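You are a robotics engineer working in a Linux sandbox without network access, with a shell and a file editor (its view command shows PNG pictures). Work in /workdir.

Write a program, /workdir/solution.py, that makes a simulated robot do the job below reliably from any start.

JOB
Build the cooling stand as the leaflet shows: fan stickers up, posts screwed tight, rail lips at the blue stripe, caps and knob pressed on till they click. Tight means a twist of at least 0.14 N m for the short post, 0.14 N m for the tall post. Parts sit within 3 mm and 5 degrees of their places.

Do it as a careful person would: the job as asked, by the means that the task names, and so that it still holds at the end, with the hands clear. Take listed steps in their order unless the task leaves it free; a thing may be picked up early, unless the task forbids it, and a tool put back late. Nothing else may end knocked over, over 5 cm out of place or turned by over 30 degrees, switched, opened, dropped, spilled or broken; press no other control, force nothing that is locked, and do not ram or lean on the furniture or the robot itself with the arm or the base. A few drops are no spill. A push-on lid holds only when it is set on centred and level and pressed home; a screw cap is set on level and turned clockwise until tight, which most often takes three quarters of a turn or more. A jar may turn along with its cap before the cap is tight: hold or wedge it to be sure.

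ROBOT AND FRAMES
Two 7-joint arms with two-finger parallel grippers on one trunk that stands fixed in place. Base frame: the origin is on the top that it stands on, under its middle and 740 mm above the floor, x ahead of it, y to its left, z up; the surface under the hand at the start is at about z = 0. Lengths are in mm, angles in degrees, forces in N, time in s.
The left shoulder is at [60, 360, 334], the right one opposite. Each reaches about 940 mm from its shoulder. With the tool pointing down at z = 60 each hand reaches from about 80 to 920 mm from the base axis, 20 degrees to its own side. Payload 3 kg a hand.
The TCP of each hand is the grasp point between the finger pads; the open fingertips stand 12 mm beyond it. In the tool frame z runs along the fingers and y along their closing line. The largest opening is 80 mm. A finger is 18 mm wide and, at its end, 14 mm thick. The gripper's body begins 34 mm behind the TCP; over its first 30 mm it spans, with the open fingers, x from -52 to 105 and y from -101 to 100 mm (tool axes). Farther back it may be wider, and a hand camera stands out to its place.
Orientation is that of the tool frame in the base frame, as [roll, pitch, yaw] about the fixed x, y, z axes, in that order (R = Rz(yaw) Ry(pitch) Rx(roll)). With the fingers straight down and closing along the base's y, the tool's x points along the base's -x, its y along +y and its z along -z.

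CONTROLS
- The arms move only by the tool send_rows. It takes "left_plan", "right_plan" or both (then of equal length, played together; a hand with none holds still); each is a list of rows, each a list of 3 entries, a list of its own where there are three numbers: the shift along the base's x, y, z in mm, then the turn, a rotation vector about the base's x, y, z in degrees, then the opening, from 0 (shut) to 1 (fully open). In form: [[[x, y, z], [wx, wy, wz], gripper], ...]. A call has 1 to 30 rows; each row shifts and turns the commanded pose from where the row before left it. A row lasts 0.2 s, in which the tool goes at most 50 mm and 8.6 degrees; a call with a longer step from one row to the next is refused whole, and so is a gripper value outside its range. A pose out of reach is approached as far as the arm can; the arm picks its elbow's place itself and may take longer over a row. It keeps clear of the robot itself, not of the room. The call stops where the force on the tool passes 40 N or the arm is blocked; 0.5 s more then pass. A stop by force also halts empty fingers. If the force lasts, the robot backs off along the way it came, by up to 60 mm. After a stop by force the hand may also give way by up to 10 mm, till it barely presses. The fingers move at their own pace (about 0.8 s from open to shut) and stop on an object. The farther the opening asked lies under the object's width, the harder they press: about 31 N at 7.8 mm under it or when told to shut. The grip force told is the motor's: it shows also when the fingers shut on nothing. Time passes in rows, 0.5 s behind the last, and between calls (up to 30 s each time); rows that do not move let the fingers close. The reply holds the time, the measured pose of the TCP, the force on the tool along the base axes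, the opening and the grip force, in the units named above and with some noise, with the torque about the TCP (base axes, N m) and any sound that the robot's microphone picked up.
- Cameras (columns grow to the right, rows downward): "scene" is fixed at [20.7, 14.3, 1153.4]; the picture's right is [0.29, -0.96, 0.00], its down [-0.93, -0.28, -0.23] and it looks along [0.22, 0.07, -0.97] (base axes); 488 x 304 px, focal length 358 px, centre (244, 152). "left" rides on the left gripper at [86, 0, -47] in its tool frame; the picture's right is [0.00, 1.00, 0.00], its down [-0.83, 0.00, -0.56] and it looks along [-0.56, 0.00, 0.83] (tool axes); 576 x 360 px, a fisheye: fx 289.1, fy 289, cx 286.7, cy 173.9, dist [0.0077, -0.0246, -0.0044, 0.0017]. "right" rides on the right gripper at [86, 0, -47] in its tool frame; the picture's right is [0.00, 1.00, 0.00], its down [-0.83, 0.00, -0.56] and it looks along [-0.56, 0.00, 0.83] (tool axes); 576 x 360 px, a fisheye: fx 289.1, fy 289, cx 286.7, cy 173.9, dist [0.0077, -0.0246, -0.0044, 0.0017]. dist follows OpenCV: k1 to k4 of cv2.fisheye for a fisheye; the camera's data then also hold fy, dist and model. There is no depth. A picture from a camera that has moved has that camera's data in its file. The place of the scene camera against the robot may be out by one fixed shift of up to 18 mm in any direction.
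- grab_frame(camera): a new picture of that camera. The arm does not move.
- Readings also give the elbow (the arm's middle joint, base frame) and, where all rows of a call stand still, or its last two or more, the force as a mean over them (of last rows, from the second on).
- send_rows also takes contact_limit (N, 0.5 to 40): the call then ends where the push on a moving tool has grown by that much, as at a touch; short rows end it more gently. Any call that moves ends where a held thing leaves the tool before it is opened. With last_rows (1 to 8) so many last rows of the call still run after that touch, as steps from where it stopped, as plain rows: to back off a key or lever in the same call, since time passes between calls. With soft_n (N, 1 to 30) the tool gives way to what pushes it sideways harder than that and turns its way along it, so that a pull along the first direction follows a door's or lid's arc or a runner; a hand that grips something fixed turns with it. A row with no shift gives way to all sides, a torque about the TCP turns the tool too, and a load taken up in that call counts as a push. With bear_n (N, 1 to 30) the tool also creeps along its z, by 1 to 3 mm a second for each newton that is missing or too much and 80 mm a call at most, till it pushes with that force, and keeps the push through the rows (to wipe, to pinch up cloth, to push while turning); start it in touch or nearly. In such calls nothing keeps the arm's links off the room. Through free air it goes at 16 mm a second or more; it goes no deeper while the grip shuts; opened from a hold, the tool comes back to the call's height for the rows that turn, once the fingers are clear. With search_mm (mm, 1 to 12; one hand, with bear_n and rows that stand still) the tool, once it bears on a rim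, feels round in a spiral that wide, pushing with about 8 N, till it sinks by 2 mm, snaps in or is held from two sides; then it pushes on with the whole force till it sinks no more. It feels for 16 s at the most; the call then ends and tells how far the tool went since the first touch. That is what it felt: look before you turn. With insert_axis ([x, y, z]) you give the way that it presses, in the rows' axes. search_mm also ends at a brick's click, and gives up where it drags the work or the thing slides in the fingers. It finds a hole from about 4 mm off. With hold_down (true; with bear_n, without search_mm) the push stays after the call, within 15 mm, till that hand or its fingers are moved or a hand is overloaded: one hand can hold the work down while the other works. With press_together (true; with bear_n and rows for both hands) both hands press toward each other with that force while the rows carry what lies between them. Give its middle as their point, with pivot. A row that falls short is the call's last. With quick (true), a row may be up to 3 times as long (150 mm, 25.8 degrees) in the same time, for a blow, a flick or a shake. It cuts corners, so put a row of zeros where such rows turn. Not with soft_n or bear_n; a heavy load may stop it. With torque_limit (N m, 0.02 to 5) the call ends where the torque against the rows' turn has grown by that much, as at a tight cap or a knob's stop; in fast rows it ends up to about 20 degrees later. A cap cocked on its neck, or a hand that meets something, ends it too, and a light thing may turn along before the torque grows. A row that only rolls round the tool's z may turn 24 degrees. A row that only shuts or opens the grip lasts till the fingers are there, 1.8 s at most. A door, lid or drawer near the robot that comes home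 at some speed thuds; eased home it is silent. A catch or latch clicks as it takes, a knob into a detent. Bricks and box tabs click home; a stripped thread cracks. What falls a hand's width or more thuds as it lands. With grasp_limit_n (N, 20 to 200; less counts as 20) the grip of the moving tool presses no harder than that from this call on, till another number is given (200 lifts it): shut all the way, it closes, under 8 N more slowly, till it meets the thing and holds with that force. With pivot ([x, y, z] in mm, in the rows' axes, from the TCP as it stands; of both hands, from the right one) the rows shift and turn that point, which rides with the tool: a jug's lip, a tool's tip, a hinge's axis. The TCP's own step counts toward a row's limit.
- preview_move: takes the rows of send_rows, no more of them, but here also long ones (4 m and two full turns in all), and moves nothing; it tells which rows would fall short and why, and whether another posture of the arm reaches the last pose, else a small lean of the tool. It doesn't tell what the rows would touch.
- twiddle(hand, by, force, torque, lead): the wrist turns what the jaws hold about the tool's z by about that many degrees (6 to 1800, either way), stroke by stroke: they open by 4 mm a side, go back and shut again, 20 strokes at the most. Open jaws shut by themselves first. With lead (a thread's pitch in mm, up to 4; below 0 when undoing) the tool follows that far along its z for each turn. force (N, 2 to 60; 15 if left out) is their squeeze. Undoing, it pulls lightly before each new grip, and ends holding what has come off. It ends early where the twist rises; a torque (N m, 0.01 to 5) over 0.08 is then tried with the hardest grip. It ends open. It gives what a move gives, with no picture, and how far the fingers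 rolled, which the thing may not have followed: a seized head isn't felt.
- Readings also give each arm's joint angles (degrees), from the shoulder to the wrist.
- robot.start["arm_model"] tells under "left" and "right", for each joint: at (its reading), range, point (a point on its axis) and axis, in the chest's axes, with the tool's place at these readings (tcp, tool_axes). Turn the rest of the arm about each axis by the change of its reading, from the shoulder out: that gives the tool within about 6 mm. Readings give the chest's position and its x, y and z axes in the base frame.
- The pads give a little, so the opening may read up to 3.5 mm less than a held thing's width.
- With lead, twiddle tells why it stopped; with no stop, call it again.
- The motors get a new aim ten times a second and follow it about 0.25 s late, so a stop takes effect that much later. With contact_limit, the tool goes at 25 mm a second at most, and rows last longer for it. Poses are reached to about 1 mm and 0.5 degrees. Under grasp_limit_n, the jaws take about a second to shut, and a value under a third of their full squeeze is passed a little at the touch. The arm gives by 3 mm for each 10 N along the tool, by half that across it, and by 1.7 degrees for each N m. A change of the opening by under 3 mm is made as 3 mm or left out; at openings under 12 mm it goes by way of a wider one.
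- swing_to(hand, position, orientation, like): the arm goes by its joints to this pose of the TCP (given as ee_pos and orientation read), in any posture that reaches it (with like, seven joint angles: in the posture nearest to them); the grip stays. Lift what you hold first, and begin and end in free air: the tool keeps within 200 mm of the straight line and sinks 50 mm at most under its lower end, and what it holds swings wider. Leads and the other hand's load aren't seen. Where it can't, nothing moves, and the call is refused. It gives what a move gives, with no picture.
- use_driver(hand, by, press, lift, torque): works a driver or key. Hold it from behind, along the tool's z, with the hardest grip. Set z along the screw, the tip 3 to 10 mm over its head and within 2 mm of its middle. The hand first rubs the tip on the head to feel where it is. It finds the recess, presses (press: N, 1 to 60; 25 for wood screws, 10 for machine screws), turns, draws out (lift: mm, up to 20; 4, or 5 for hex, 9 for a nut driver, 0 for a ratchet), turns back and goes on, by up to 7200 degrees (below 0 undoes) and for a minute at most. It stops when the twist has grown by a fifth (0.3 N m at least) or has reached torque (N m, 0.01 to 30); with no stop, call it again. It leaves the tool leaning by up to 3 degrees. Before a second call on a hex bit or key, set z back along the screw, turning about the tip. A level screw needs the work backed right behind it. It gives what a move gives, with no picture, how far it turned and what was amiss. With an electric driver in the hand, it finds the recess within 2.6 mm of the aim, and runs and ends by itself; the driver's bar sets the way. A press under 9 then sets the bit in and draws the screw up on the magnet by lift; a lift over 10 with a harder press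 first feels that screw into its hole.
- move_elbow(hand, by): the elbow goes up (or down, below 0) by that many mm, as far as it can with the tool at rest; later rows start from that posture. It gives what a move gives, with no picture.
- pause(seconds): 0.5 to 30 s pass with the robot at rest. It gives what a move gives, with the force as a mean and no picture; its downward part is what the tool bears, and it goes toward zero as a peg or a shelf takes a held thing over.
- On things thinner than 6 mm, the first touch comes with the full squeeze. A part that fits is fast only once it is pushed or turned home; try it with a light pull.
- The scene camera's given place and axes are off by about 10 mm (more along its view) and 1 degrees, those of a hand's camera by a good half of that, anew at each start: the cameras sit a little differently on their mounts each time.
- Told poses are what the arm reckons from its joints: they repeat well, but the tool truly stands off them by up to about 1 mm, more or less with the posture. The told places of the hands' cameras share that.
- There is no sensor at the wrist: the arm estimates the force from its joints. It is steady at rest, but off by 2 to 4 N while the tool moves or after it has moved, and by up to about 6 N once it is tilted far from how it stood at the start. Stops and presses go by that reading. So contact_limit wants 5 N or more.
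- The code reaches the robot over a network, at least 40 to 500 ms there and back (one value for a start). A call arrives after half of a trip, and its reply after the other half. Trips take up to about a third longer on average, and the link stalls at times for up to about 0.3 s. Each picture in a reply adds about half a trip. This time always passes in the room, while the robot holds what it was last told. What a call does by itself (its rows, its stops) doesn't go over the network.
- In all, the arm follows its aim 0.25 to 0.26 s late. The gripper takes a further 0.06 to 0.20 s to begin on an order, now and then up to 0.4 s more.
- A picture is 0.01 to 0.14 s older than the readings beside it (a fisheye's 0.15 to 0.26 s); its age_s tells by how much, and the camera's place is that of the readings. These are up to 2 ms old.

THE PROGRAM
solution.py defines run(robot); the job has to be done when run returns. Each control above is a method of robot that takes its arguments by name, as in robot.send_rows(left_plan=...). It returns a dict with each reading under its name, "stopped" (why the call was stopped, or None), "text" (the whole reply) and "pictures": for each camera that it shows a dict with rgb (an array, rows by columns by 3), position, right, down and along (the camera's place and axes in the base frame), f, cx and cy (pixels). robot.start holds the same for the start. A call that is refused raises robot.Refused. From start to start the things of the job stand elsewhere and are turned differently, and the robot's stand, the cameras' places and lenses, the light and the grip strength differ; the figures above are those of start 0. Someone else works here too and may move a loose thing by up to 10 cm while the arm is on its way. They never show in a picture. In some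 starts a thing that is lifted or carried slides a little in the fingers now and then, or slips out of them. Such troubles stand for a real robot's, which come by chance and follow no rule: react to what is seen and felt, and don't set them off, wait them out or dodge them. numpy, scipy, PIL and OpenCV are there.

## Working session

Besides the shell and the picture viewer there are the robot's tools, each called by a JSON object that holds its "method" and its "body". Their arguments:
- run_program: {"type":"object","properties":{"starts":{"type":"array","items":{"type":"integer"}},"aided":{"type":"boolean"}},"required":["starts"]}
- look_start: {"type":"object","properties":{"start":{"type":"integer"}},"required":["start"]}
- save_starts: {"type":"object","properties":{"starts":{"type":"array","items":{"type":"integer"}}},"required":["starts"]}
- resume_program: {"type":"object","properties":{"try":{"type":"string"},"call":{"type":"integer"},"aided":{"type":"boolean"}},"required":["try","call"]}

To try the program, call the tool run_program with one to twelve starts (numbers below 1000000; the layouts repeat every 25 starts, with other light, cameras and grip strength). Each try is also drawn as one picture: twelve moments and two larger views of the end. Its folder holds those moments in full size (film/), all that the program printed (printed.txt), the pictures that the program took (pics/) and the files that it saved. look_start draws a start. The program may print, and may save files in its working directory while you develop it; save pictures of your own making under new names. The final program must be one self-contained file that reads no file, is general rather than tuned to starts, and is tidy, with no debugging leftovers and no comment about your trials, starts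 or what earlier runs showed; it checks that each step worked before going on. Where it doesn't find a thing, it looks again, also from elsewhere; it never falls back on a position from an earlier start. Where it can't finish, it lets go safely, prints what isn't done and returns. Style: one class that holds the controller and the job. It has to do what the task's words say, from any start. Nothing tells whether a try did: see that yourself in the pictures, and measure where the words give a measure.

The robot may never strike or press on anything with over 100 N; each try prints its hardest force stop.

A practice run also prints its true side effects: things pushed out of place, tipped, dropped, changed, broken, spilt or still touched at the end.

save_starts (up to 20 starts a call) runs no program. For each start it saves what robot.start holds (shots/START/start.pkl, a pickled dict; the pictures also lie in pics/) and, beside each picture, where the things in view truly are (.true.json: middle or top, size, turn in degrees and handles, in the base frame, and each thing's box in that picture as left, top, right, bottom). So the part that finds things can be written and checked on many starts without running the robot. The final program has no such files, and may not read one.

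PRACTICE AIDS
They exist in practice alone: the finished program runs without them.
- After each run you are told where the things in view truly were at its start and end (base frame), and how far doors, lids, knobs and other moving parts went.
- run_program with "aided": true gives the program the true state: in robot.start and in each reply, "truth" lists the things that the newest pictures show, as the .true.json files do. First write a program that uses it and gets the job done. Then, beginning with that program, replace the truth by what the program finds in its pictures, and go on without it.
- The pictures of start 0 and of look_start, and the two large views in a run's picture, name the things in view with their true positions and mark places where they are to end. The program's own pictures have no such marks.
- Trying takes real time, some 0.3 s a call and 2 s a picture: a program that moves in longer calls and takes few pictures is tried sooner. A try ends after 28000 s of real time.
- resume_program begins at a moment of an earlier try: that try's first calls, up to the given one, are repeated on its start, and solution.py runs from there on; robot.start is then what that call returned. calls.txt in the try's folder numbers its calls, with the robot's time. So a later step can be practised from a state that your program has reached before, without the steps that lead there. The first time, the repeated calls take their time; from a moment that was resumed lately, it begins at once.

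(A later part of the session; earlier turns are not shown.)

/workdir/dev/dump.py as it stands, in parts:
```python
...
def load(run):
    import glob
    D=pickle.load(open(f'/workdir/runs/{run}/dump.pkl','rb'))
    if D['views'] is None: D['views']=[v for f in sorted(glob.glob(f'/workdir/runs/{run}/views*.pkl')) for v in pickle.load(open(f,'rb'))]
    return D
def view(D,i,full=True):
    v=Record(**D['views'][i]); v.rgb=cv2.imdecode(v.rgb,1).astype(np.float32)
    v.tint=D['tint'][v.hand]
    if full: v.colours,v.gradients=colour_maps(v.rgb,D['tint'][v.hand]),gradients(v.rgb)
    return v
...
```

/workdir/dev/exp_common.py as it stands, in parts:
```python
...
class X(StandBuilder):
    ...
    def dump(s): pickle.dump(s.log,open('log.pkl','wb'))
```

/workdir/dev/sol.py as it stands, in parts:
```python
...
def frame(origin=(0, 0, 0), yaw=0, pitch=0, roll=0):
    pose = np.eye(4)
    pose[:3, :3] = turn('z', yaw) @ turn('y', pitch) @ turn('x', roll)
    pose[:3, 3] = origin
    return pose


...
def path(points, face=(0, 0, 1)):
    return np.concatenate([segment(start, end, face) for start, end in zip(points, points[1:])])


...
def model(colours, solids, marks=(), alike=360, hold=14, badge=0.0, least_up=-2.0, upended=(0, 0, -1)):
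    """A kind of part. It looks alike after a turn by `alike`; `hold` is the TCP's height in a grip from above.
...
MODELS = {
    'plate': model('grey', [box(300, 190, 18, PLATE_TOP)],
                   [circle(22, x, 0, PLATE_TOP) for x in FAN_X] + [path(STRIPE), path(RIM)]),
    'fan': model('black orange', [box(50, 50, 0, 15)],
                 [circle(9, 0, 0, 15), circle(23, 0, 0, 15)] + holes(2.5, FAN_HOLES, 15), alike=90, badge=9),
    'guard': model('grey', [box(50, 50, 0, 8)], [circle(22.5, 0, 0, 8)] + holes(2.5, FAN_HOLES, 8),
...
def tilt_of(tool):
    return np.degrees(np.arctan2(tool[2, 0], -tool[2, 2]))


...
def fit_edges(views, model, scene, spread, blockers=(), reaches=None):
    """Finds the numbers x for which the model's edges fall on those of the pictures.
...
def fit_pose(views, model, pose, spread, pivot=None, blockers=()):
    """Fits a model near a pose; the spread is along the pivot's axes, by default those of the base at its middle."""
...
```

```bash
cd /workdir && cat > dev/t60.py <<'E'
import sys,glob; sys.path.insert(0,'/workdir/dev')
from dump import *
out=[]
for f in sorted(glob.glob('runs/0[23]*/dump.pkl')):
    run=f.split('/')[1]
    if run<'027': continue
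    try: D=load(run)
    except Exception as e: continue
    for who,ids,kind,pose,spread,pivot,bl,fp in D['fits']:
        if 'rail' in kind and who in ('close_in','check_seat') and ids[0]<len(D['views']):
            out.append(dict(run=run,who=who,kind=kind,pose=pose,spread=spread,bl=bl,fp=fp,D=dict(views={ids[0]:D['views'][ids[0]]},tint=D['tint']),i=ids[0]))
for k in range(0,len(out),60): pickle.dump(out[k:k+60],open(f'dev/rails{k//60}.pkl','wb'))
print(len(out))
E
python dev/t60.py; cat > dev/t61.py <<'E'
import sys,glob; sys.path.insert(0,'/workdir/dev')
from dump import *
R=[r for f in sorted(glob.glob('dev/rails?.pkl')) for r in pickle.load(open(f,'rb'))]
def ends(model):
    a=np.abs(model.edges[:,1,0])<0.7
    return Record(**{**vars(model),'edges':model.edges[a],'owner':model.owner[a]})
for n,r in enumerate(R):
    v=view(r['D'],r['i']); m=MODELS[r['kind']]; t=''
    for s in (0,10,-10,25,-25,60,-60):
        f=fit_pose([v],m,(r['fp'] if s else r['pose'])@frame((s,0,0)),r['spread'],blockers=r['bl'])
        e=fit_edges([v],ends(m),lambda x,w:(w.camera,f.pose@frame((x[0],0,0))),[1.5],r['bl'],(2,2))
        left=(inv(r['fp'])@f.pose)[0,3]
        t+=f" | {left:3.0f} {e.share:.2f}/{e.count:2d}" if s else f" all {f.share:.2f} ends {e.share:.2f}/{e.count:2d}"
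    print(n,r['run'][1:3],r['run'][9:],r['who'][:5],r['kind'][0],f"t{tilt_of(v.tool):.0f}",t)
E
python dev/t61.py
```

```text
297
0 27 44 check l t0  all 0.92 ends 0.91/53 |   9 0.81/52 |  -9 0.60/53 |  26 0.43/51 | -25 0.51/41 |  59 0.08/49 | -60 0.32/41
1 27 44 check p t-0  all 0.96 ends 0.79/19 |   9 0.42/19 |  -9 0.79/19 |  25 0.00/19 | -25 0.83/ 6 |  60 0.00/19 | -58 0.10/39
2 28 27 close l t-0  all 0.97 ends 0.96/53 |   0 0.96/53 |  -8 0.43/53 |  22 0.41/41 | -23 0.31/52 |  61 0.12/41 | -61 0.17/53
3 28 27 check l t-0  all 0.91 ends 0.91/32 |  10 0.68/19 | -10 0.56/25 |  25 0.28/40 | -25 0.37/19 |  60 0.29/41 | -58 0.24/33
4 28 27 close p t-0  all 0.78 ends 1.00/19 |   0 1.00/19 |  -0 1.00/19 |  21 0.32/19 | -24 0.11/19 |  60 0.05/19 | -59 0.05/19
5 28 27 close p t-0  all 0.95 ends 1.00/19 |   1 1.00/19 |  -1 1.00/19 |  24 0.00/19 | -22 0.26/19 |  60 0.00/19 | -58 0.05/58
6 28 27 check p t-0  all 1.00 ends 1.00/19 |   9 0.58/19 |  -9 1.00/19 |  25 0.00/19 | -25 0.58/19 |  60 0.00/19 | -60 0.13/39
7 28 33 close l t15  all 0.90 ends 0.74/43 |   8 0.45/38 |  -0 0.70/43 |  24 0.68/22 | -22 0.27/41 |  59 0.34/38 | -58 0.12/41
8 28 33 close l t0  all 0.96 ends 0.92/53 |   0 0.92/53 |  -1 0.94/53 |  21 0.46/41 | -22 0.26/61 |  59 0.12/41 | -61 0.05/101
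9 28 33 check l t-0  all 0.96 ends 0.85/52 |   9 0.64/53 |  -9 0.71/52 |  25 0.41/41 | -24 0.29/52 |  60 0.24/41 | -60 0.12/69
10 28 33 close p t0  all 1.00 ends 1.00/19 |   1 1.00/19 |  -1 1.00/19 |  22 0.32/19 | -24 0.05/19 |  60 0.00/58 | -60 0.00/19
11 28 33 check p t-0  all 1.00 ends 1.00/19 |   9 1.00/19 |  -9 0.68/19 |  25 0.43/14 | -25 0.00/19 |  60 0.03/39 | -60 0.11/19
12 28 35 close l t-0  all 0.96 ends 0.85/53 |   0 0.85/53 |  -0 0.85/53 |  21 0.25/63 | -22 0.37/41 |  56 0.27/101 | -57 0.07/41
13 28 35 check l t1  all 0.96 ends 0.88/40 |  10 0.48/33 |  -9 0.54/41 |  24 0.09/33 | -25 0.32/41 |  60 0.06/62 | -60 0.15/41
14 28 35 close p t30  all 0.89 ends 0.00/ 0 |  10 0.00/ 0 | -10 0.00/ 0 |  25 0.00/ 5 | -25 0.00/ 6 |  59 0.11/19 | -61 0.11/19
15 28 35 close p t-0  all 0.97 ends 1.00/19 |   1 1.00/19 |  -1 1.00/19 |  24 0.05/19 | -21 0.47/19 |  60 0.00/19 | -59 0.00/58
16 28 35 check p t-0  all 1.00 ends 1.00/19 |   9 1.00/19 |  -9 1.00/19 |  25 0.00/19 | -25 1.00/ 5 |  60 0.00/19 | -60 0.05/39
17 28 40 close l t-0  all 0.98 ends 0.94/53 |   0 0.98/53 |  -1 0.96/53 |  20 0.44/63 | -22 0.59/41 |  60 0.13/101 | -58 0.24/41
18 28 40 check l t-0  all 0.98 ends 0.90/52 |   9 0.73/52 |  -9 0.60/53 |  24 0.37/51 | -25 0.44/41 |  59 0.09/68 | -60 0.10/41
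19 28 40 close p t0  all 0.94 ends 1.00/19 |   0 1.00/19 |  -0 1.00/19 |  24 0.05/19 | -22 0.26/19 |  60 0.00/19 | -60 0.00/19
20 28 40 close p t0  all 0.93 ends 1.00/19 |   1 1.00/19 |  -1 1.00/19 |  22 0.32/19 | -22 0.26/19 |  57 0.10/58 | -60 0.00/19
21 28 40 check p t0  all 0.99 ends 1.00/19 |   9 1.00/19 |  -9 0.74/19 |  25 1.00/11 | -25 0.00/19 |  59 0.18/39 | -60 0.00/19
22 28 46 close l t-0  all 0.96 ends 0.81/53 |   0 0.91/53 |  -1 0.94/53 |  21 0.40/53 | -23 0.49/41 |  61 0.18/73 | -58 0.10/41
23 28 46 check l t0  all 0.94 ends 0.75/52 |   9 0.75/52 |  -8 0.85/52 |  25 0.37/38 | -25 0.41/41 |  60 0.11/38 | -60 0.17/41
24 28 46 close p t0  all 0.97 ends 1.00/19 |   1 1.00/19 |  -1 0.68/19 |  22 0.32/19 | -24 0.11/19 |  60 0.00/30 | -60 0.00/19
25 28 46 check p t-0  all 0.93 ends 1.00/19 |   9 0.95/19 |  -9 0.68/19 |  25 0.55/11 | -25 0.00/19 |  60 0.00/11 | -60 0.00/19
26 28 73 close l t-15  all 0.90 ends 0.78/40 |   2 0.75/40 |  -1 0.68/40 |  23 0.27/52 | -24 0.30/40 |  62 0.04/67 | -59 0.10/41
27 28 73 close l t-0  all 0.85 ends 0.66/53 |   0 0.66/53 |  -0 0.64/53 |  22 0.26/53 | -21 0.39/41 |  60 0.10/62 | -59 0.12/41
28 28 73 close l t15  all 0.96 ends 0.86/80 |   0 0.85/80 |  -0 0.86/80 |  21 0.25/80 | -21 0.16/80 |  62 0.12/74 | -60 0.05/80
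29 28 73 close l t30  all 0.96 ends 0.88/86 |   0 0.88/86 |  -0 0.88/86 |  21 0.20/86 | -21 0.19/86 |  61 0.07/86 | -56 0.06/86
30 28 73 close l t30  all 0.96 ends 0.87/86 |   0 0.87/86 |  -0 0.87/86 |  21 0.20/86 | -21 0.13/86 |  59 0.07/86 | -61 0.05/86
31 28 73 close l t45  all 0.94 ends 0.83/47 |   0 0.87/47 |  -0 0.79/47 |  21 0.22/55 | -21 0.11/47 |  57 0.11/47 | -60 0.02/49
32 28 73 close l t-0  all 0.89 ends 0.64/53 |   2 0.77/53 |  -0 0.64/53 |  19 0.09/53 | -25 0.07/44 |  59 0.00/50 | -61 0.00/44
33 28 73 close l t30  all 0.96 ends 0.86/86 |   0 0.86/86 |  -0 0.87/86 |  21 0.20/86 | -21 0.19/86 |  62 0.03/86 | -59 0.05/86
34 28 73 close l t45  all 0.94 ends 0.86/90 |   0 0.86/90 |  -0 0.87/90 |  21 0.19/90 | -21 0.17/90 |  62 0.07/90 | -57 0.03/90
35 28 73 close l t45  all 0.96 ends 0.87/47 |   0 0.83/47 |  -0 0.89/47 |  22 0.20/55 | -21 0.09/47 |  60 0.13/46 | -61 0.02/49
36 28 73 close l t-0  all 0.92 ends 0.74/53 |   0 0.74/53 |  -0 0.74/53 |  23 0.17/53 | -25 0.09/44 |  61 0.04/46 | -60 0.07/44
37 28 73 close l t-30  all 0.91 ends 0.79/48 |   2 0.85/48 |  -4 0.56/48 |  24 0.17/48 | -23 0.15/48 |  60 0.17/58 | -60 0.06/48
38 28 73 close l t45  all 0.95 ends 0.87/47 |   0 0.87/47 |  -0 0.81/47 |  22 0.18/55 | -21 0.19/47 |  59 0.09/47 | -59 0.06/49
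39 28 73 close l t0  all 0.91 ends 0.70/53 |   0 0.70/53 |  -0 0.66/53 |  23 0.12/52 | -24 0.05/44 |  60 0.00/45 | -61 0.07/44
40 28 73 close l t30  all 0.97 ends 0.91/86 |   0 0.91/86 |  -0 0.91/86 |  21 0.17/86 | -22 0.13/86 |  60 0.06/86 | -60 0.06/86
41 28 73 close l t45  all 0.95 ends 0.91/47 |   0 0.89/47 |  -0 0.87/47 |  21 0.25/55 | -21 0.13/47 |  61 0.09/44 | -61 0.02/49
42 28 73 close l t0  all 0.91 ends 0.72/53 |   2 0.79/53 |  -0 0.72/53 |  23 0.15/53 | -24 0.09/44 |  59 0.00/46 | -61 0.07/44
43 28 73 close l t-0  all 0.91 ends 0.64/53 |   2 0.79/53 |  -0 0.64/53 |  24 0.17/53 | -23 0.09/44 |  58 0.10/50 | -61 0.02/44
44 28 73 close l t45  all 0.96 ends 0.88/90 |   0 0.88/90 |  -0 0.88/90 |  22 0.21/90 | -21 0.16/90 |  59 0.07/90 | -59 0.01/90
45 28 74 close l t30  all 0.95 ends 0.79/38 |   0 0.82/38 | -13 0.34/41 |  24 0.66/29 | -25 0.05/43 |  58 0.63/43 | -61 0.39/41
46 28 74 close l t-0  all 0.98 ends 0.92/53 |   1 0.92/53 |  -0 0.92/53 |  22 0.54/41 | -19 0.44/63 |  58 0.24/41 | -55 0.29/80
47 28 74 check l t0  all 0.89 ends 0.92/53 |   9 0.72/53 |  -9 0.81/53 |  25 0.54/41 | -24 0.60/53 |  60 0.10/41 | -59 0.27/70
48 28 74 close p t-0  all 0.79 ends 1.00/19 |   1 0.95/19 | -12 0.37/19 |  23 0.21/19 | -21 0.32/19 |  60 0.00/19 | -61 0.05/19
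49 28 74 close p t-0  all 0.90 ends 1.00/19 |   1 1.00/19 |  -1 1.00/19 |  25 0.05/19 | -21 0.32/19 |  60 0.00/19 | -60 0.03/30
50 28 74 check p t-0  all 1.00 ends 1.00/19 |   9 0.74/19 |  -9 1.00/18 |  25 0.05/19 | -25 0.37/19 |  60 0.11/19 | -60 0.15/39
51 29 73 close l t15  all 0.14 ends 0.09/80 |  10 0.36/75 |  -8 0.24/76 |  25 0.32/78 | -24 0.14/78 |  57 0.09/69 | -60 0.00/80
52 29 73 close l t0  all 0.83 ends 0.60/53 |   2 0.60/53 |  -1 0.58/53 |  23 0.23/53 | -21 0.34/41 |  61 0.11/62 | -60 0.12/41
53 29 73 check l t2  all 0.94 ends 0.79/33 |  10 0.52/25 | -10 0.26/39 |  25 0.10/30 | -25 0.27/41 |  60 0.18/33 | -60 0.17/41
54 29 73 close p t-0  all 0.82 ends 1.00/19 |   1 1.00/19 |  -1 1.00/19 |  22 0.16/19 | -22 0.26/19 |  60 0.00/19 | -60 0.05/58
55 29 73 check p t-3  all 0.34 ends 0.53/19 |  10 0.53/19 | -10 0.53/19 |  25 0.53/19 | -25 0.42/19 |  60 0.79/19 | -60 0.24/50
56 30 1 close l t-0  all 0.94 ends 0.75/53 |   1 0.77/53 |  -2 0.55/53 |  22 0.26/53 | -23 0.34/41 |  60 0.07/73 | -58 0.12/41
57 30 1 close l t-0  all 0.95 ends 0.81/53 |   1 0.83/53 |  -2 0.40/53 |  22 0.25/53 | -22 0.34/41 |  59 0.11/73 | -59 0.12/41
58 30 1 close l t-0  all 0.91 ends 0.70/53 |   1 0.70/53 |  -1 0.51/53 |  22 0.28/53 | -23 0.49/41 |  60 0.15/73 | -59 0.12/41
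59 30 1 close l t0  all 0.00 ends 0.00/53 |  10 0.00/53 | -10 0.00/53 |  25 0.00/41 | -25 0.00/63 |  60 0.00/41 | -60 0.00/73
60 30 1 close l t-0  all 0.95 ends 0.81/53 |   0 0.79/53 |  -1 0.72/53 |  22 0.23/53 | -23 0.34/41 |  58 0.21/73 | -57 0.12/41
61 30 13 close p t0  all 0.86 ends 0.89/19 |  10 0.37/19 |  -1 0.89/19 |  22 0.32/19 | -24 0.00/19 |  60 0.00/58 | -60 0.00/19
62 30 13 close l t0  all 0.92 ends 0.87/53 |   0 0.87/53 |  -1 0.87/53 |  21 0.36/53 | -25 0.49/41 |  60 0.15/73 | -59 0.20/41
63 30 13 close l t-30  all 0.85 ends 1.00/ 8 |  10 0.60/15 | -10 0.43/14 |  22 0.21/29 | -23 0.12/24 |  58 0.14/29 | -61 0.10/29
64 30 13 close l t-15  all 0.91 ends 1.00/58 |   0 1.00/58 |  -0 1.00/58 |  22 0.19/42 | -21 0.23/48 |  58 0.17/29 | -60 0.14/29
65 30 13 close l t0  all 0.89 ends 1.00/51 |   0 1.00/51 |  -0 1.00/51 |  26 0.37/51 | -26 0.47/51 |  58 0.21/61 | -59 0.37/51
66 30 13 close l t0  all 0.90 ends 0.91/66 |   0 0.91/66 |  -0 0.91/66 |  22 0.27/66 | -21 0.17/66 |  60 0.15/47 | -56 0.10/51
67 30 13 close l t30  all 0.85 ends 0.47/34 |   4 0.58/38 |  -1 0.62/34 |  23 0.39/36 | -24 0.26/34 |  60 0.51/49 | -60 0.41/34
68 30 13 close l t-0  all 0.84 ends 0.77/39 |   0 0.77/39 |  -2 0.70/50 |  24 0.08/39 | -22 0.30/40 |  59 0.10/30 | -59 0.24/66
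69 30 13 close l t-0  all 0.86 ends 0.95/39 |   0 0.95/39 |  -3 0.72/50 |  26 0.13/39 | -23 0.38/40 |  60 0.10/30 | -58 0.30/66
70 30 13 close l t-0  all 0.96 ends 0.94/66 |   0 0.94/66 |  -0 0.94/66 |  20 0.29/66 | -21 0.18/66 |  58 0.17/48 | -61 0.22/50
71 30 13 close l t30  all 0.93 ends 0.82/34 |   3 0.65/37 |  -0 0.74/34 |  25 0.37/38 | -23 0.25/24 |  60 0.43/49 | -60 0.38/34
72 30 13 close l t-0  all 0.83 ends 0.56/39 |   1 0.56/39 |  -2 0.64/50 |  25 0.15/39 | -24 0.33/40 |  60 0.20/30 | -59 0.26/66
73 30 13 close p t0  all 0.84 ends 1.00/19 |  10 0.47/19 |  -1 1.00/19 |  22 0.32/19 | -24 0.00/19 |  60 0.00/58 | -60 0.00/19
74 30 13 close l t-0  all 0.95 ends 0.97/66 |   0 0.97/66 |  -0 0.97/66 |  22 0.35/66 | -21 0.21/66 |  59 0.21/47 | -61 0.10/50
75 30 13 close l t-15  all 0.83 ends 1.00/30 |   0 1.00/30 |  -8 0.53/30 |  23 0.07/30 | -23 0.41/39 |  61 0.10/30 | -60 0.22/50
76 30 13 close l t30  all 0.82 ends 0.47/34 |   4 0.58/38 |  -1 0.62/34 |  26 0.45/38 | -25 0.15/34 |  60 0.45/49 | -59 0.45/33
77 30 13 close l t-0  all 0.85 ends 0.85/41 |   0 0.76/41 |  -8 0.33/52 |  23 0.15/41 | -24 0.48/42 |  61 0.23/31 | -57 0.29/68
78 30 13 close l t-15  all 0.81 ends 0.56/39 |   0 0.54/39 |  -7 0.13/39 |  28 0.23/30 | -24 0.30/50 |  59 0.17/30 | -60 0.29/76
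79 30 13 close l t-0  all 0.96 ends 0.94/66 |   0 0.97/66 |  -0 0.94/66 |  21 0.32/66 | -21 0.20/66 |  60 0.16/45 | -61 0.22/50
80 30 13 close l t30  all 0.84 ends 0.44/34 |  10 0.28/40 |  -2 0.59/34 |  25 0.45/38 | -24 0.27/26 |  60 0.45/49 | -58 0.39/33
81 30 13 close l t-0  all 0.88 ends 0.88/51 |   0 0.92/51 |  -0 0.88/51 |  25 0.45/51 | -24 0.33/51 |  58 0.33/60 | -60 0.47/51
82 30 13 close l t-0  all 0.94 ends 0.97/66 |   0 0.97/66 |  -0 0.97/66 |  22 0.23/66 | -24 0.20/66 |  59 0.23/48 | -58 0.18/50
83 30 13 close l t-15  all 0.79 ends 1.00/30 |   0 1.00/30 |  -7 0.63/30 |  25 0.13/30 | -23 0.41/39 |  61 0.10/30 | -60 0.28/50
84 30 13 close l t30  all 0.91 ends 0.74/34 |   9 0.30/40 |  -0 0.74/34 |  25 0.37/38 | -24 0.29/24 |  60 0.47/49 | -58 0.50/32
85 30 13 close l t-0  all 0.79 ends 0.54/41 |   0 0.54/41 |  -9 0.38/52 |  24 0.10/41 | -24 0.33/42 |  59 0.19/31 | -57 0.29/68
86 30 13 close l t-0  all 0.88 ends 0.94/51 |   0 0.94/51 |  -0 0.94/51 |  25 0.43/51 | -24 0.41/51 |  62 0.21/61 | -59 0.39/51
87 30 13 close l t-0  all 0.95 ends 0.98/66 |   0 0.97/66 |  -0 0.97/66 |  22 0.24/66 | -22 0.26/66 |  59 0.11/47 | -62 0.14/49
88 30 13 close l t30  all 0.88 ends 0.74/34 |   3 0.66/38 |  -1 0.62/34 |  25 0.42/38 | -25 0.21/24 |  60 0.43/49 | -63 0.46/35
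89 30 13 close l t-0  all 0.79 ends 0.54/39 |   0 0.54/39 |  -2 0.64/50 |  28 0.18/39 | -24 0.35/40 |  58 0.27/30 | -58 0.26/66
90 30 13 close l t-0  all 0.87 ends 0.97/39 |   1 0.62/39 |  -7 0.10/50 |  25 0.21/39 | -25 0.33/40 |  59 0.13/30 | -57 0.18/66
91 30 13 close l t-0  all 0.91 ends 0.92/66 |   0 0.94/66 |  -0 0.92/66 |  22 0.27/66 | -22 0.21/66 |  61 0.09/44 | -59 0.16/51
92 30 13 close l t30  all 0.87 ends 0.62/34 |  10 0.35/40 |  -2 0.59/34 |  26 0.50/38 | -24 0.21/29 |  59 0.47/49 | -61 0.37/35
93 30 13 close l t-0  all 0.87 ends 0.95/39 |   1 0.90/39 |  -5 0.18/50 |  28 0.23/39 | -24 0.33/40 |  61 0.03/30 | -57 0.29/66
94 30 13 close l t-15  all 0.83 ends 0.54/39 |   3 0.46/39 | -10 0.33/39 |  25 0.13/30 | -24 0.38/50 |  58 0.23/30 | -61 0.22/76
95 30 13 close l t-15  all 0.93 ends 1.00/58 |   0 1.00/58 |  -0 1.00/58 |  22 0.28/43 | -22 0.28/47 |  59 0.10/29 | -60 0.17/29
96 30 14 close l t0  all 0.95 ends 0.98/53 |   1 0.94/53 |  -1 0.89/53 |  22 0.41/41 | -24 0.44/52 |  58 0.15/41 | -63 0.28/81
97 30 14 close l t-0  all 0.93 ends 0.80/102 |   0 0.81/102 |  -0 0.84/102 |  22 0.16/102 | -21 0.16/102 |  57 0.12/102 | -61 0.12/102
98 30 14 close l t0  all 0.90 ends 0.74/61 |   0 0.74/61 |  -1 0.72/61 |  24 0.22/51 | -25 0.21/62 |  59 0.24/51 | -60 0.08/84
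99 30 14 close l t0  all 0.94 ends 0.80/61 |   6 0.34/61 |  -1 0.79/61 |  24 0.31/51 | -25 0.35/62 |  57 0.33/51 | -60 0.27/84
100 30 14 close l t-0  all 0.88 ends 0.74/61 |   0 0.74/61 |  -0 0.74/61 |  25 0.20/51 | -25 0.21/62 |  61 0.22/51 | -60 0.23/82
101 30 14 close l t0  all 0.96 ends 0.88/102 |   0 0.88/102 |  -0 0.90/102 |  22 0.11/102 | -21 0.19/102 |  59 0.08/102 | -63 0.11/102
102 30 14 close l t0  all 0.90 ends 0.79/61 |   5 0.39/61 |  -2 0.82/61 |  24 0.35/51 | -24 0.34/62 |  61 0.18/51 | -61 0.16/85
103 30 14 close l t0  all 0.98 ends 0.95/39 |   2 0.79/39 |  -5 0.18/39 |  23 0.25/40 | -25 0.00/30 |  60 0.09/66 | -60 0.03/30
104 30 14 close l t0  all 0.98 ends 1.00/39 |   2 0.82/38 |  -5 0.16/38 |  24 0.28/40 | -24 0.07/30 |  61 0.21/66 | -60 0.00/30
105 30 14 close l t-0  all 0.93 ends 0.80/102 |   0 0.80/102 |  -0 0.82/102 |  22 0.14/102 | -20 0.18/102 |  61 0.12/102 | -58 0.07/102
106 30 14 close l t0  all 0.88 ends 0.70/61 |   0 0.70/61 |  -1 0.70/61 |  24 0.25/51 | -25 0.24/62 |  59 0.33/51 | -61 0.13/84
107 30 14 close l t0  all 0.93 ends 0.67/39 |   2 0.92/39 |  -7 0.05/39 |  24 0.17/40 | -24 0.07/30 |  60 0.20/55 | -61 0.07/30
108 30 14 close l t0  all 0.90 ends 0.62/61 |   0 0.64/61 |  -2 0.62/61 |  24 0.35/51 | -24 0.10/62 |  58 0.29/51 | -59 0.27/83
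109 30 14 close l t0  all 0.89 ends 0.70/61 |   0 0.70/61 |  -1 0.70/61 |  24 0.27/51 | -23 0.35/62 |  59 0.35/51 | -61 0.22/85
110 30 14 close l t0  all 0.95 ends 0.88/102 |   0 0.89/102 |  -0 0.89/102 |  23 0.12/102 | -21 0.19/102 |  61 0.06/102 | -63 0.13/102
111 30 14 close l t-0  all 0.99 ends 1.00/39 |   7 0.38/39 |  -5 0.23/39 |  24 0.23/40 | -25 0.03/30 |  58 0.10/40 | -60 0.07/30
112 30 14 close l t0  all 0.91 ends 0.56/39 |   2 0.82/39 |  -0 0.56/39 |  25 0.17/40 | -24 0.03/30 |  61 0.11/66 | -60 0.00/30
113 30 14 close l t-0  all 0.99 ends 0.92/38 |   3 0.55/38 |  -0 0.92/38 |  27 0.26/38 | -25 0.03/29 |  60 0.04/45 | -60 0.03/29
114 30 14 close l t0  all 0.96 ends 0.91/102 |   0 0.89/102 |  -0 0.89/102 |  21 0.12/102 | -20 0.19/102 |  61 0.10/102 | -62 0.12/102
115 30 14 close l t0  all 0.87 ends 0.66/61 |   6 0.18/61 |  -1 0.57/61 |  26 0.20/51 | -23 0.30/54 |  60 0.29/51 | -62 0.13/84
116 30 14 close l t0  all 0.98 ends 0.92/39 |   2 0.85/39 |  -5 0.21/39 |  24 0.15/40 | -25 0.07/30 |  58 0.10/40 | -61 0.03/30
117 30 14 close l t0  all 0.93 ends 0.74/61 |   0 0.75/61 |  -1 0.70/61 |  24 0.37/51 | -26 0.16/62 |  59 0.27/51 | -59 0.36/67
< truncated lines 120-183 >
...lose l t-0  all 0.99 ends 1.00/32 |   0 1.00/32 |  -0 1.00/32 |  23 0.19/32 | -22 0.19/32 |  62 0.14/42 | -58 0.16/32
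182 31 13 close p t0  all 0.80 ends 1.00/19 |   1 1.00/19 |  -1 1.00/19 |  24 0.00/19 | -22 0.26/19 |  60 0.00/19 | -60 0.05/58
183 31 13 close l t-0  all 0.92 ends 0.81/53 |   0 0.81/53 |  -0 0.81/53 |  21 0.46/41 | -23 0.40/53 |  59 0.22/41 | -60 0.11/73
184 31 13 close l t-0  all 0.99 ends 1.00/29 |   0 1.00/29 |  -0 0.97/29 |  25 0.14/29 | -22 0.21/29 |  59 0.14/29 | -59 0.26/38
185 31 13 close l t0  all 0.93 ends 0.77/53 |   0 0.77/53 |  -4 0.21/53 |  22 0.34/41 | -21 0.19/53 |  58 0.24/41 | -59 0.11/73
186 31 13 close l t-0  all 0.99 ends 0.93/30 |   0 0.93/30 |  -0 0.97/30 |  23 0.17/30 | -25 0.13/30 |  59 0.15/39 | -59 0.13/30
187 31 14 close l t-0  all 0.48 ends 0.56/43 |   9 0.40/43 |  -9 0.72/43 |  23 0.32/41 | -27 0.44/61 |  59 0.29/41 | -62 0.36/86
188 31 14 close l t-15  all 0.93 ends 0.86/51 |   8 0.55/40 |  -4 0.52/52 |  24 0.35/40 | -25 0.38/52 |  60 0.12/41 | -62 0.24/71
189 31 14 close p t0  all 0.89 ends 1.00/19 |   1 1.00/19 | -10 0.16/19 |  23 0.16/19 | -22 0.26/19 |  60 0.00/19 | -62 0.07/44
190 31 14 close l t0  all 0.90 ends 0.72/53 |   0 0.72/53 |  -0 0.72/53 |  22 0.34/53 | -21 0.37/41 |  57 0.11/57 | -60 0.05/41
191 31 14 close l t0  all 0.85 ends 0.58/53 |   2 0.60/53 |  -9 0.21/53 |  22 0.39/41 | -23 0.45/62 |  58 0.15/41 | -61 0.23/81
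192 31 14 close l t0  all 0.99 ends 1.00/32 |   0 1.00/32 |  -0 1.00/32 |  25 0.00/32 | -27 0.12/32 |  61 0.06/32 | -60 0.07/40
193 31 14 close p t0  all 0.79 ends 1.00/19 |  10 0.37/19 |  -1 1.00/19 |  22 0.42/19 | -23 0.21/19 |  60 0.34/50 | -60 0.05/19
194 31 14 close l t-0  all 0.91 ends 0.81/53 |   0 0.77/53 |  -0 0.83/53 |  22 0.31/52 | -22 0.32/41 |  60 0.14/84 | -58 0.12/41
195 31 14 close l t0  all 0.97 ends 0.94/53 |   1 0.91/53 |  -2 0.72/53 |  23 0.44/41 | -23 0.35/52 |  59 0.17/41 | -61 0.20/81
196 31 9 close l t-0  all 0.95 ends 0.85/53 |   0 0.85/53 |  -0 0.85/53 |  21 0.19/53 | -22 0.27/41 |  60 0.23/73 | -59 0.05/41
197 31 9 close l t-0  all 0.93 ends 0.81/57 |  10 0.33/57 |  -6 0.48/63 |  25 0.42/45 | -25 0.41/87 |  60 0.45/44 | -58 0.17/78
198 31 9 close p t-0  all 0.78 ends 0.89/19 |   1 0.89/19 | -10 0.26/19 |  23 0.16/19 | -25 0.42/19 |  60 0.00/19 | -62 0.14/14
199 31 9 close p t0  all 0.83 ends 1.00/10 |  10 0.00/10 |  -9 0.20/10 |  24 0.60/10 | -25 0.00/10 |  58 0.30/10 | -60 0.10/10
200 31 9 close l t-0  all 0.94 ends 0.77/43 |   1 0.77/43 |  -1 0.77/43 |  23 0.32/41 | -22 0.53/43 |  59 0.27/41 | -61 0.26/72
201 31 9 close l t-0  all 0.94 ends 0.89/54 |   0 0.89/54 |  -0 0.89/54 |  22 0.17/52 | -22 0.15/41 |  60 0.12/67 | -61 0.02/45
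202 31 9 close l t32  all 0.98 ends 0.94/86 |   0 0.94/86 |  -0 0.94/86 |  21 0.16/86 | -21 0.16/86 |  61 0.10/86 | -60 0.06/86
203 31 9 close l t0  all 0.81 ends 0.92/50 |   0 0.90/50 |  -0 0.94/50 |  25 0.34/50 | -25 0.30/50 |  61 0.38/50 | -60 0.00/60
204 31 9 close l t-0  all 0.89 ends 0.70/43 |   1 0.67/43 |  -1 0.67/43 |  22 0.29/41 | -22 0.44/43 |  60 0.24/41 | -60 0.22/72
205 31 9 close l t-0  all 0.99 ends 0.96/78 |   0 0.96/78 |  -0 0.96/78 |  22 0.23/61 | -23 0.11/62 |  60 0.11/46 | -58 0.08/48
206 31 9 close l t0  all 0.97 ends 0.96/51 |   0 0.96/51 |  -0 0.96/51 |  25 0.33/51 | -24 0.36/44 |  59 0.35/51 | -60 0.24/45
207 31 9 close l t-0  all 0.98 ends 0.96/51 |   0 0.96/51 |  -0 0.96/51 |  25 0.37/51 | -25 0.34/44 |  60 0.33/51 | -62 0.22/45
208 31 9 close p t0  all 0.89 ends 1.00/19 |   1 1.00/19 |  -1 1.00/19 |  25 0.05/19 | -21 0.32/19 |  60 0.00/19 | -59 0.30/30
209 31 9 close l t0  all 0.89 ends 0.72/43 |   0 0.72/43 |  -1 0.67/43 |  23 0.29/41 | -22 0.35/43 |  60 0.24/41 | -62 0.25/72
210 31 9 close l t32  all 0.98 ends 0.92/86 |   0 0.92/86 |  -0 0.92/86 |  21 0.10/86 | -21 0.12/86 |  60 0.00/86 | -59 0.00/86
211 31 9 close l t0  all 0.81 ends 0.46/41 |  10 0.23/40 | -10 0.29/41 |  25 0.16/38 | -24 0.29/49 |  60 0.11/36 | -61 0.35/51
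212 31 9 close l t32  all 0.97 ends 0.91/86 |   0 0.91/86 |  -0 0.91/86 |  21 0.12/86 | -21 0.10/86 |  60 0.00/86 | -59 0.01/86
213 31 9 close l t-0  all 0.98 ends 0.99/71 |   0 0.99/71 |  -2 0.88/75 |  24 0.32/60 | -24 0.28/100 |  60 0.34/50 | -58 0.13/89
214 31 9 close l t0  all 0.91 ends 0.84/43 |   0 0.84/43 |  -1 0.84/43 |  24 0.24/41 | -22 0.35/43 |  60 0.24/41 | -61 0.24/72
215 31 9 close l t0  all 0.92 ends 0.82/56 |  10 0.35/57 |  -9 0.45/62 |  25 0.44/43 | -24 0.37/86 |  61 0.47/43 | -58 0.20/75
216 32 25 close l t0  all 0.97 ends 0.87/53 |   1 0.83/53 |  -0 0.87/53 |  24 0.41/41 | -22 0.28/53 |  56 0.12/41 | -59 0.15/74
217 32 25 check l t-0  all 0.96 ends 0.85/53 |   9 0.62/53 |  -9 0.62/53 |  25 0.41/41 | -25 0.40/42 |  60 0.07/41 | -60 0.19/42
218 32 25 close p t-0  all 0.88 ends 1.00/19 |   1 1.00/19 |  -1 1.00/19 |  24 0.47/19 | -22 0.16/19 |  56 0.19/58 | -60 0.00/19
219 32 25 check p t-0  all 0.97 ends 1.00/19 |   9 1.00/19 |  -9 1.00/19 |  25 0.67/ 9 | -25 0.05/19 |  60 0.10/39 | -60 0.11/19
220 32 26 close l t0  all 0.94 ends 0.77/53 |   1 0.77/53 |  -1 0.81/53 |  20 0.56/41 | -22 0.25/52 |  57 0.29/41 | -58 0.09/45
221 32 26 check l t0  all 0.93 ends 0.70/23 |  10 0.46/26 | -10 0.35/20 |  25 0.38/29 | -25 0.23/26 |  60 0.27/41 | -60 0.19/43
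222 32 26 close p t15  all 0.84 ends 0.00/ 0 |  10 0.00/ 0 | -10 0.00/ 0 |  25 0.00/ 0 | -25 0.00/ 6 |  60 0.05/19 | -61 0.11/19
223 32 26 close p t-0  all 0.92 ends 1.00/19 |   1 1.00/19 |  -1 1.00/19 |  22 0.32/19 | -24 0.05/19 |  59 0.18/11 | -62 0.05/19
224 32 26 check p t0  all 0.96 ends 0.00/ 0 |  10 0.00/ 0 | -10 0.00/ 6 |  25 0.00/ 0 | -25 0.00/11 |  60 0.00/11 | -60 0.05/19
225 32 29 close l t30  all 0.99 ends 0.97/33 |   8 0.49/35 | -11 0.27/41 |  23 0.62/26 | -21 0.27/41 |  53 0.65/37 | -62 0.20/41
226 32 29 close l t0  all 0.97 ends 0.94/53 |   0 0.92/53 |  -0 0.92/53 |  21 0.34/53 | -22 0.37/41 |  62 0.12/73 | -60 0.10/41
227 32 29 check l t0  all 0.86 ends 0.77/53 |   9 0.60/52 |  -9 0.56/41 |  25 0.43/42 | -24 0.54/41 |  60 0.20/41 | -60 0.20/41
228 32 29 close p t0  all 0.70 ends 0.95/19 |   1 1.00/19 |  -1 0.84/19 |  21 0.32/19 | -23 0.05/19 |  61 0.07/30 | -61 0.05/19
229 32 29 check p t-0  all 0.99 ends 1.00/19 |   9 1.00/19 | -10 0.16/19 |  25 0.55/11 | -25 0.11/19 |  60 0.09/11 | -60 0.00/19
230 32 30 close l t-0  all 0.95 ends 0.91/53 |   0 0.91/53 |  -0 0.91/53 |  21 0.45/53 | -24 0.46/41 |  60 0.31/55 | -60 0.20/41
231 32 30 check l t-0  all 0.97 ends 0.94/52 |  10 0.48/52 | -10 0.78/40 |  25 0.39/49 | -25 0.37/41 |  60 0.21/42 | -60 0.27/41
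232 32 30 close p t0  all 0.73 ends 1.00/19 |   1 1.00/19 |  -1 1.00/19 |  22 0.32/19 | -25 0.00/19 |  60 0.00/30 | -60 0.00/19
233 32 30 check p t-0  all 0.99 ends 1.00/19 |   9 0.95/19 |  -9 0.68/19 |  25 1.00/ 6 | -25 0.05/19 |  60 0.08/39 | -60 0.00/19
234 32 31 close l t0  all 0.94 ends 0.85/53 |   0 0.85/53 |  -3 0.62/53 |  20 0.34/53 | -22 0.37/41 |  61 0.10/73 | -60 0.15/41
235 32 31 check l t0  all 0.96 ends 0.88/52 |   9 0.69/52 |  -9 0.52/50 |  25 0.24/34 | -24 0.46/41 |  60 0.08/39 | -60 0.10/41
236 32 31 close p t-15  all 0.75 ends 0.34/29 |  10 0.34/29 | -10 0.34/29 |  25 0.38/29 | -25 0.34/29 |  65 0.85/34 | -60 0.34/29
237 32 31 close p t0  all 0.91 ends 1.00/19 |   9 0.26/19 |  -1 1.00/19 |  22 0.32/19 | -22 0.21/19 |  60 0.00/30 | -60 0.00/19
238 32 31 check p t0  all 1.00 ends 1.00/19 |   9 1.00/19 |  -9 0.68/19 |  25 0.82/11 | -25 0.05/19 |  60 0.00/11 | -60 0.00/19
239 32 34 close l t0  all 0.91 ends 0.72/53 |   0 0.72/53 |  -1 0.66/53 |  22 0.30/53 | -21 0.54/41 |  61 0.15/86 | -59 0.15/41
240 32 34 check l t0  all 0.89 ends 0.71/52 |   9 0.65/52 |  -9 0.51/53 |  24 0.32/44 | -25 0.41/41 |  60 0.17/66 | -60 0.20/41
241 32 34 close p t-0  all 0.71 ends 0.79/19 |   1 0.74/19 |  -2 1.00/19 |  24 0.05/19 | -22 0.26/19 |  60 0.00/19 | -60 0.00/30
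242 32 34 check p t-0  all 0.96 ends 0.84/19 |  10 0.21/19 |  -9 1.00/19 |  25 0.00/19 | -25 0.26/19 |  60 0.00/19 | -60 0.00/16
243 32 37 close l t-0  all 0.92 ends 0.74/53 |   1 0.74/53 |  -1 0.72/53 |  23 0.41/41 | -22 0.21/63 |  58 0.17/41 | -54 0.07/73
244 32 37 check l t-0  all 0.96 ends 0.83/52 |   8 0.53/53 |  -9 0.67/52 |  25 0.29/41 | -24 0.20/51 |  60 0.22/41 | -60 0.10/69
245 32 37 close p t-0  all 0.86 ends 1.00/19 |   1 1.00/19 |  -1 1.00/19 |  23 0.11/19 | -22 0.26/19 |  60 0.00/19 | -60 0.06/50
246 32 37 check p t-0  all 1.00 ends 1.00/19 |   9 0.74/19 |  -9 1.00/16 |  25 0.11/19 | -25 0.00/ 0 |  60 0.11/19 | -59 0.10/39
247 33 38 close l t-0  all 0.90 ends 0.74/53 |   0 0.77/53 |  -1 0.68/53 |  22 0.25/53 | -21 0.34/41 |  61 0.07/73 | -59 0.00/41
248 33 38 check l t-0  all 0.97 ends 0.92/52 |   9 0.69/52 |  -9 0.57/42 |  25 0.38/40 | -25 0.39/41 |  61 0.12/40 | -60 0.10/41
249 33 38 close p t-0  all 0.98 ends 1.00/19 |   9 0.47/19 |  -1 1.00/19 |  21 0.37/19 | -21 0.42/19 |  59 0.10/30 | -59 0.05/19
250 33 38 check p t-0  all 0.99 ends 1.00/19 |   9 1.00/19 |  -9 0.68/19 |  25 0.82/11 | -25 0.11/19 |  60 0.00/11 | -60 0.05/19
251 33 39 close l t-0  all 0.89 ends 0.64/53 |   2 0.74/53 |  -0 0.62/53 |  22 0.32/41 | -21 0.36/53 |  59 0.07/41 | -62 0.08/72
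252 33 39 check l t0  all 0.98 ends 0.94/53 |   9 0.64/53 |  -9 0.56/52 |  25 0.44/41 | -25 0.23/52 |  60 0.24/41 | -60 0.14/44
253 33 39 close p t0  all 0.85 ends 1.00/19 |   0 1.00/19 |  -1 1.00/19 |  22 0.32/19 | -23 0.11/19 |  60 0.09/22 | -61 0.00/19
254 33 39 check p t-0  all 0.99 ends 1.00/11 |   9 1.00/11 | -10 0.26/19 |  25 0.00/ 0 | -25 0.00/19 |  60 0.00/11 | -60 0.00/19
255 33 41 close l t-0  all 0.92 ends 0.77/53 |   2 0.64/53 |  -1 0.74/53 |  22 0.32/41 | -24 0.29/63 |  56 0.10/41 | -61 0.15/101
256 33 41 check l t0  all 0.93 ends 0.77/52 |   9 0.49/53 |  -9 0.71/52 |  25 0.32/41 | -25 0.24/59 |  60 0.20/41 | -60 0.07/70
257 33 41 close p t0  all 0.81 ends 1.00/19 |   1 1.00/19 |  -1 1.00/19 |  22 0.32/19 | -22 0.16/19 |  58 0.07/58 | -60 0.00/19
258 33 41 check p t0  all 1.00 ends 1.00/19 |   9 1.00/19 |  -9 1.00/19 |  25 0.82/11 | -25 0.05/19 |  59 0.10/39 | -60 0.00/19
259 33 42 close l t-0  all 0.96 ends 0.91/53 |   0 0.91/53 |  -1 0.89/53 |  22 0.27/63 | -22 0.46/41 |  59 0.14/101 | -58 0.17/41
260 33 42 check l t-0  all 0.94 ends 0.83/52 |   9 0.63/52 |  -9 0.45/53 |  25 0.36/50 | -25 0.32/41 |  60 0.15/68 | -60 0.22/41
261 33 42 close p t0  all 0.99 ends 1.00/19 |   1 1.00/19 | -11 0.37/19 |  25 0.21/19 | -21 0.47/19 |  59 0.11/19 | -62 0.30/30
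262 33 42 check p t-1  all 1.00 ends 1.00/19 |   9 0.74/19 |  -9 1.00/19 |  25 0.16/19 | -25 0.32/19 |  60 0.11/19 | -60 0.06/16
263 33 43 close l t-0  all 0.95 ends 0.81/53 |   0 0.81/53 |  -1 0.77/53 |  21 0.34/53 | -22 0.46/41 |  61 0.06/79 | -59 0.15/41
264 33 43 check l t0  all 0.95 ends 0.85/53 |   9 0.62/52 |  -9 0.45/53 |  24 0.29/52 | -25 0.49/41 |  60 0.14/69 | -60 0.20/41
265 33 43 close p t-0  all 0.71 ends 1.00/19 |   1 1.00/19 |  -1 1.00/19 |  22 0.32/19 | -24 0.00/19 |  58 0.02/58 | -60 0.00/19
266 33 43 check p t0  all 1.00 ends 1.00/19 |   9 1.00/19 | -10 0.26/19 |  25 1.00/ 6 | -25 0.05/19 |  60 0.10/39 | -60 0.00/19
267 33 47 close l t0  all 0.97 ends 0.91/53 |   0 0.91/53 |  -1 0.85/53 |  21 0.21/53 | -22 0.37/41 |  61 0.17/99 | -60 0.10/41
268 33 47 check l t0  all 0.89 ends 0.77/52 |   9 0.62/50 |  -9 0.62/52 |  24 0.40/43 | -25 0.44/41 |  60 0.15/65 | -60 0.24/41
269 33 47 close p t-0  all 0.85 ends 1.00/19 |   1 1.00/19 |  -1 1.00/19 |  21 0.42/19 | -25 0.00/19 |  60 0.24/58 | -62 0.11/19
270 33 47 check p t0  all 1.00 ends 1.00/19 |   9 1.00/19 |  -9 0.68/19 |  25 1.00/ 6 | -25 0.16/19 |  60 0.31/39 | -60 0.00/19
271 33 52 close l t0  all 0.96 ends 0.89/53 |   2 0.85/53 |  -0 0.89/53 |  23 0.34/41 | -23 0.26/53 |  57 0.07/41 | -61 0.07/61
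272 33 52 check l t0  all 0.97 ends 0.85/41 |  10 0.37/52 | -10 0.39/33 |  25 0.34/41 | -25 0.17/24 |  60 0.10/41 | -60 0.06/35
273 33 52 close p t0  all 0.97 ends 1.00/19 |   0 1.00/19 |  -1 1.00/19 |  21 0.32/19 | -24 0.05/19 |  60 0.00/19 | -60 0.00/19
274 33 52 close p t0  all 0.98 ends 1.00/19 |   1 1.00/19 |  -1 1.00/19 |  23 0.11/19 | -22 0.26/19 |  60 0.00/19 | -60 0.09/58
275 33 52 check p t-0  all 1.00 ends 1.00/19 |   9 0.74/19 |  -9 1.00/19 |  25 0.00/19 | -25 0.68/19 |  60 0.05/19 | -59 0.10/39
276 33 98 close l t30  all 0.95 ends 0.80/35 |   7 0.31/32 |  -9 0.45/33 |  22 0.50/20 | -20 0.37/41 |  59 0.18/33 | -60 0.07/43
277 33 98 close l t0  all 0.94 ends 0.79/53 |   0 0.77/53 |  -0 0.79/53 |  22 0.25/53 | -21 0.59/41 |  61 0.12/74 | -56 0.22/41
278 33 98 check l t0  all 0.94 ends 0.92/53 |   9 0.67/52 | -10 0.61/41 |  25 0.21/52 | -25 0.15/41 |  60 0.09/43 | -60 0.15/41
279 33 98 close p t0  all 0.74 ends 1.00/19 |   1 1.00/19 |  -1 1.00/19 |  22 0.37/19 | -23 0.16/19 |  60 0.00/11 | -60 0.05/19
280 33 98 check p t0  all 1.00 ends 0.00/ 0 |  10 0.00/ 0 | -10 0.17/ 6 |  25 0.00/ 0 | -25 0.00/19 |  59 0.18/11 | -60 0.00/19
281 34 123 check l t0  all 0.92 ends 0.77/53 |   9 0.74/53 |  -9 0.53/43 |  24 0.58/62 | -25 0.24/41 |  60 0.22/81 | -60 0.12/41
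282 34 123 check p t0  all 0.99 ends 1.00/19 |  10 0.26/19 |  -9 1.00/19 |  25 0.00/19 | -25 1.00/ 5 |  60 0.00/19 | -60 0.00/11
283 34 53 check l t0  all 0.94 ends 0.81/52 |  10 0.73/52 |  -9 0.57/53 |  25 0.46/52 | -25 0.39/41 |  59 0.23/69 | -60 0.12/41
284 34 53 check p t1  all 0.99 ends 1.00/11 |  10 1.00/ 6 | -10 0.05/19 |  25 0.00/ 0 | -25 0.00/19 |  60 0.00/11 | -60 0.00/19
285 34 57 check l t0  all 0.93 ends 0.65/40 |   9 0.45/33 | -10 0.35/52 |  25 0.18/33 | -24 0.46/41 |  60 0.06/62 | -60 0.10/41
286 34 57 check p t0  all 1.00 ends 1.00/ 6 |  10 0.00/ 0 | -10 0.55/11 |  25 0.00/ 0 | -25 0.05/19 |  60 0.00/11 | -60 0.11/19
287 34 61 check l t0  all 0.94 ends 0.73/33 |  10 0.48/25 | -10 0.41/29 |  25 0.05/20 | -25 0.32/41 |  61 0.09/33 | -60 0.07/41
288 34 61 check p t-1  all 0.98 ends 1.00/19 |   9 1.00/19 | -10 0.21/19 |  25 0.32/19 | -25 0.00/19 |  60 0.13/15 | -60 0.00/19
289 34 68 check l t0  all 0.95 ends 0.75/24 |  10 0.14/21 | -10 0.14/21 |  25 0.12/17 | -25 0.40/30 |  60 0.09/33 | -60 0.15/41
290 34 68 check p t-0  all 0.99 ends 1.00/19 |   9 1.00/19 |  -9 0.68/19 |  25 0.42/19 | -25 0.05/19 |  59 0.13/39 | -60 0.00/19
291 34 69 check l t0  all 0.95 ends 0.82/50 |   9 0.70/50 |  -9 0.46/52 |  25 0.09/35 | -25 0.15/41 |  60 0.05/65 | -60 0.10/41
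292 34 69 check p t-0  all 0.98 ends 1.00/ 6 |  10 0.18/11 | -10 0.00/ 0 |  25 0.00/19 | -25 0.00/ 0 |  60 0.00/19 | -60 0.00/11
293 34 70 check l t0  all 0.93 ends 0.74/53 |   9 0.52/52 |  -9 0.60/53 |  24 0.47/62 | -25 0.27/41 |  60 0.17/72 | -60 0.05/41
294 34 70 check p t0  all 1.00 ends 1.00/13 |  10 0.37/19 | -10 0.45/11 |  25 0.16/19 | -25 0.00/ 0 |  60 0.11/19 | -60 0.00/19
295 34 72 check l t-0  all 0.90 ends 0.71/52 |   9 0.58/52 |  -8 0.60/53 |  24 0.27/52 | -25 0.27/41 |  60 0.13/69 | -60 0.15/41
296 34 72 check p t0  all 1.00 ends 1.00/19 |   9 1.00/19 |  -9 1.00/19 |  25 1.00/ 6 | -25 0.05/19 |  60 0.00/11 | -60 0.00/19
```

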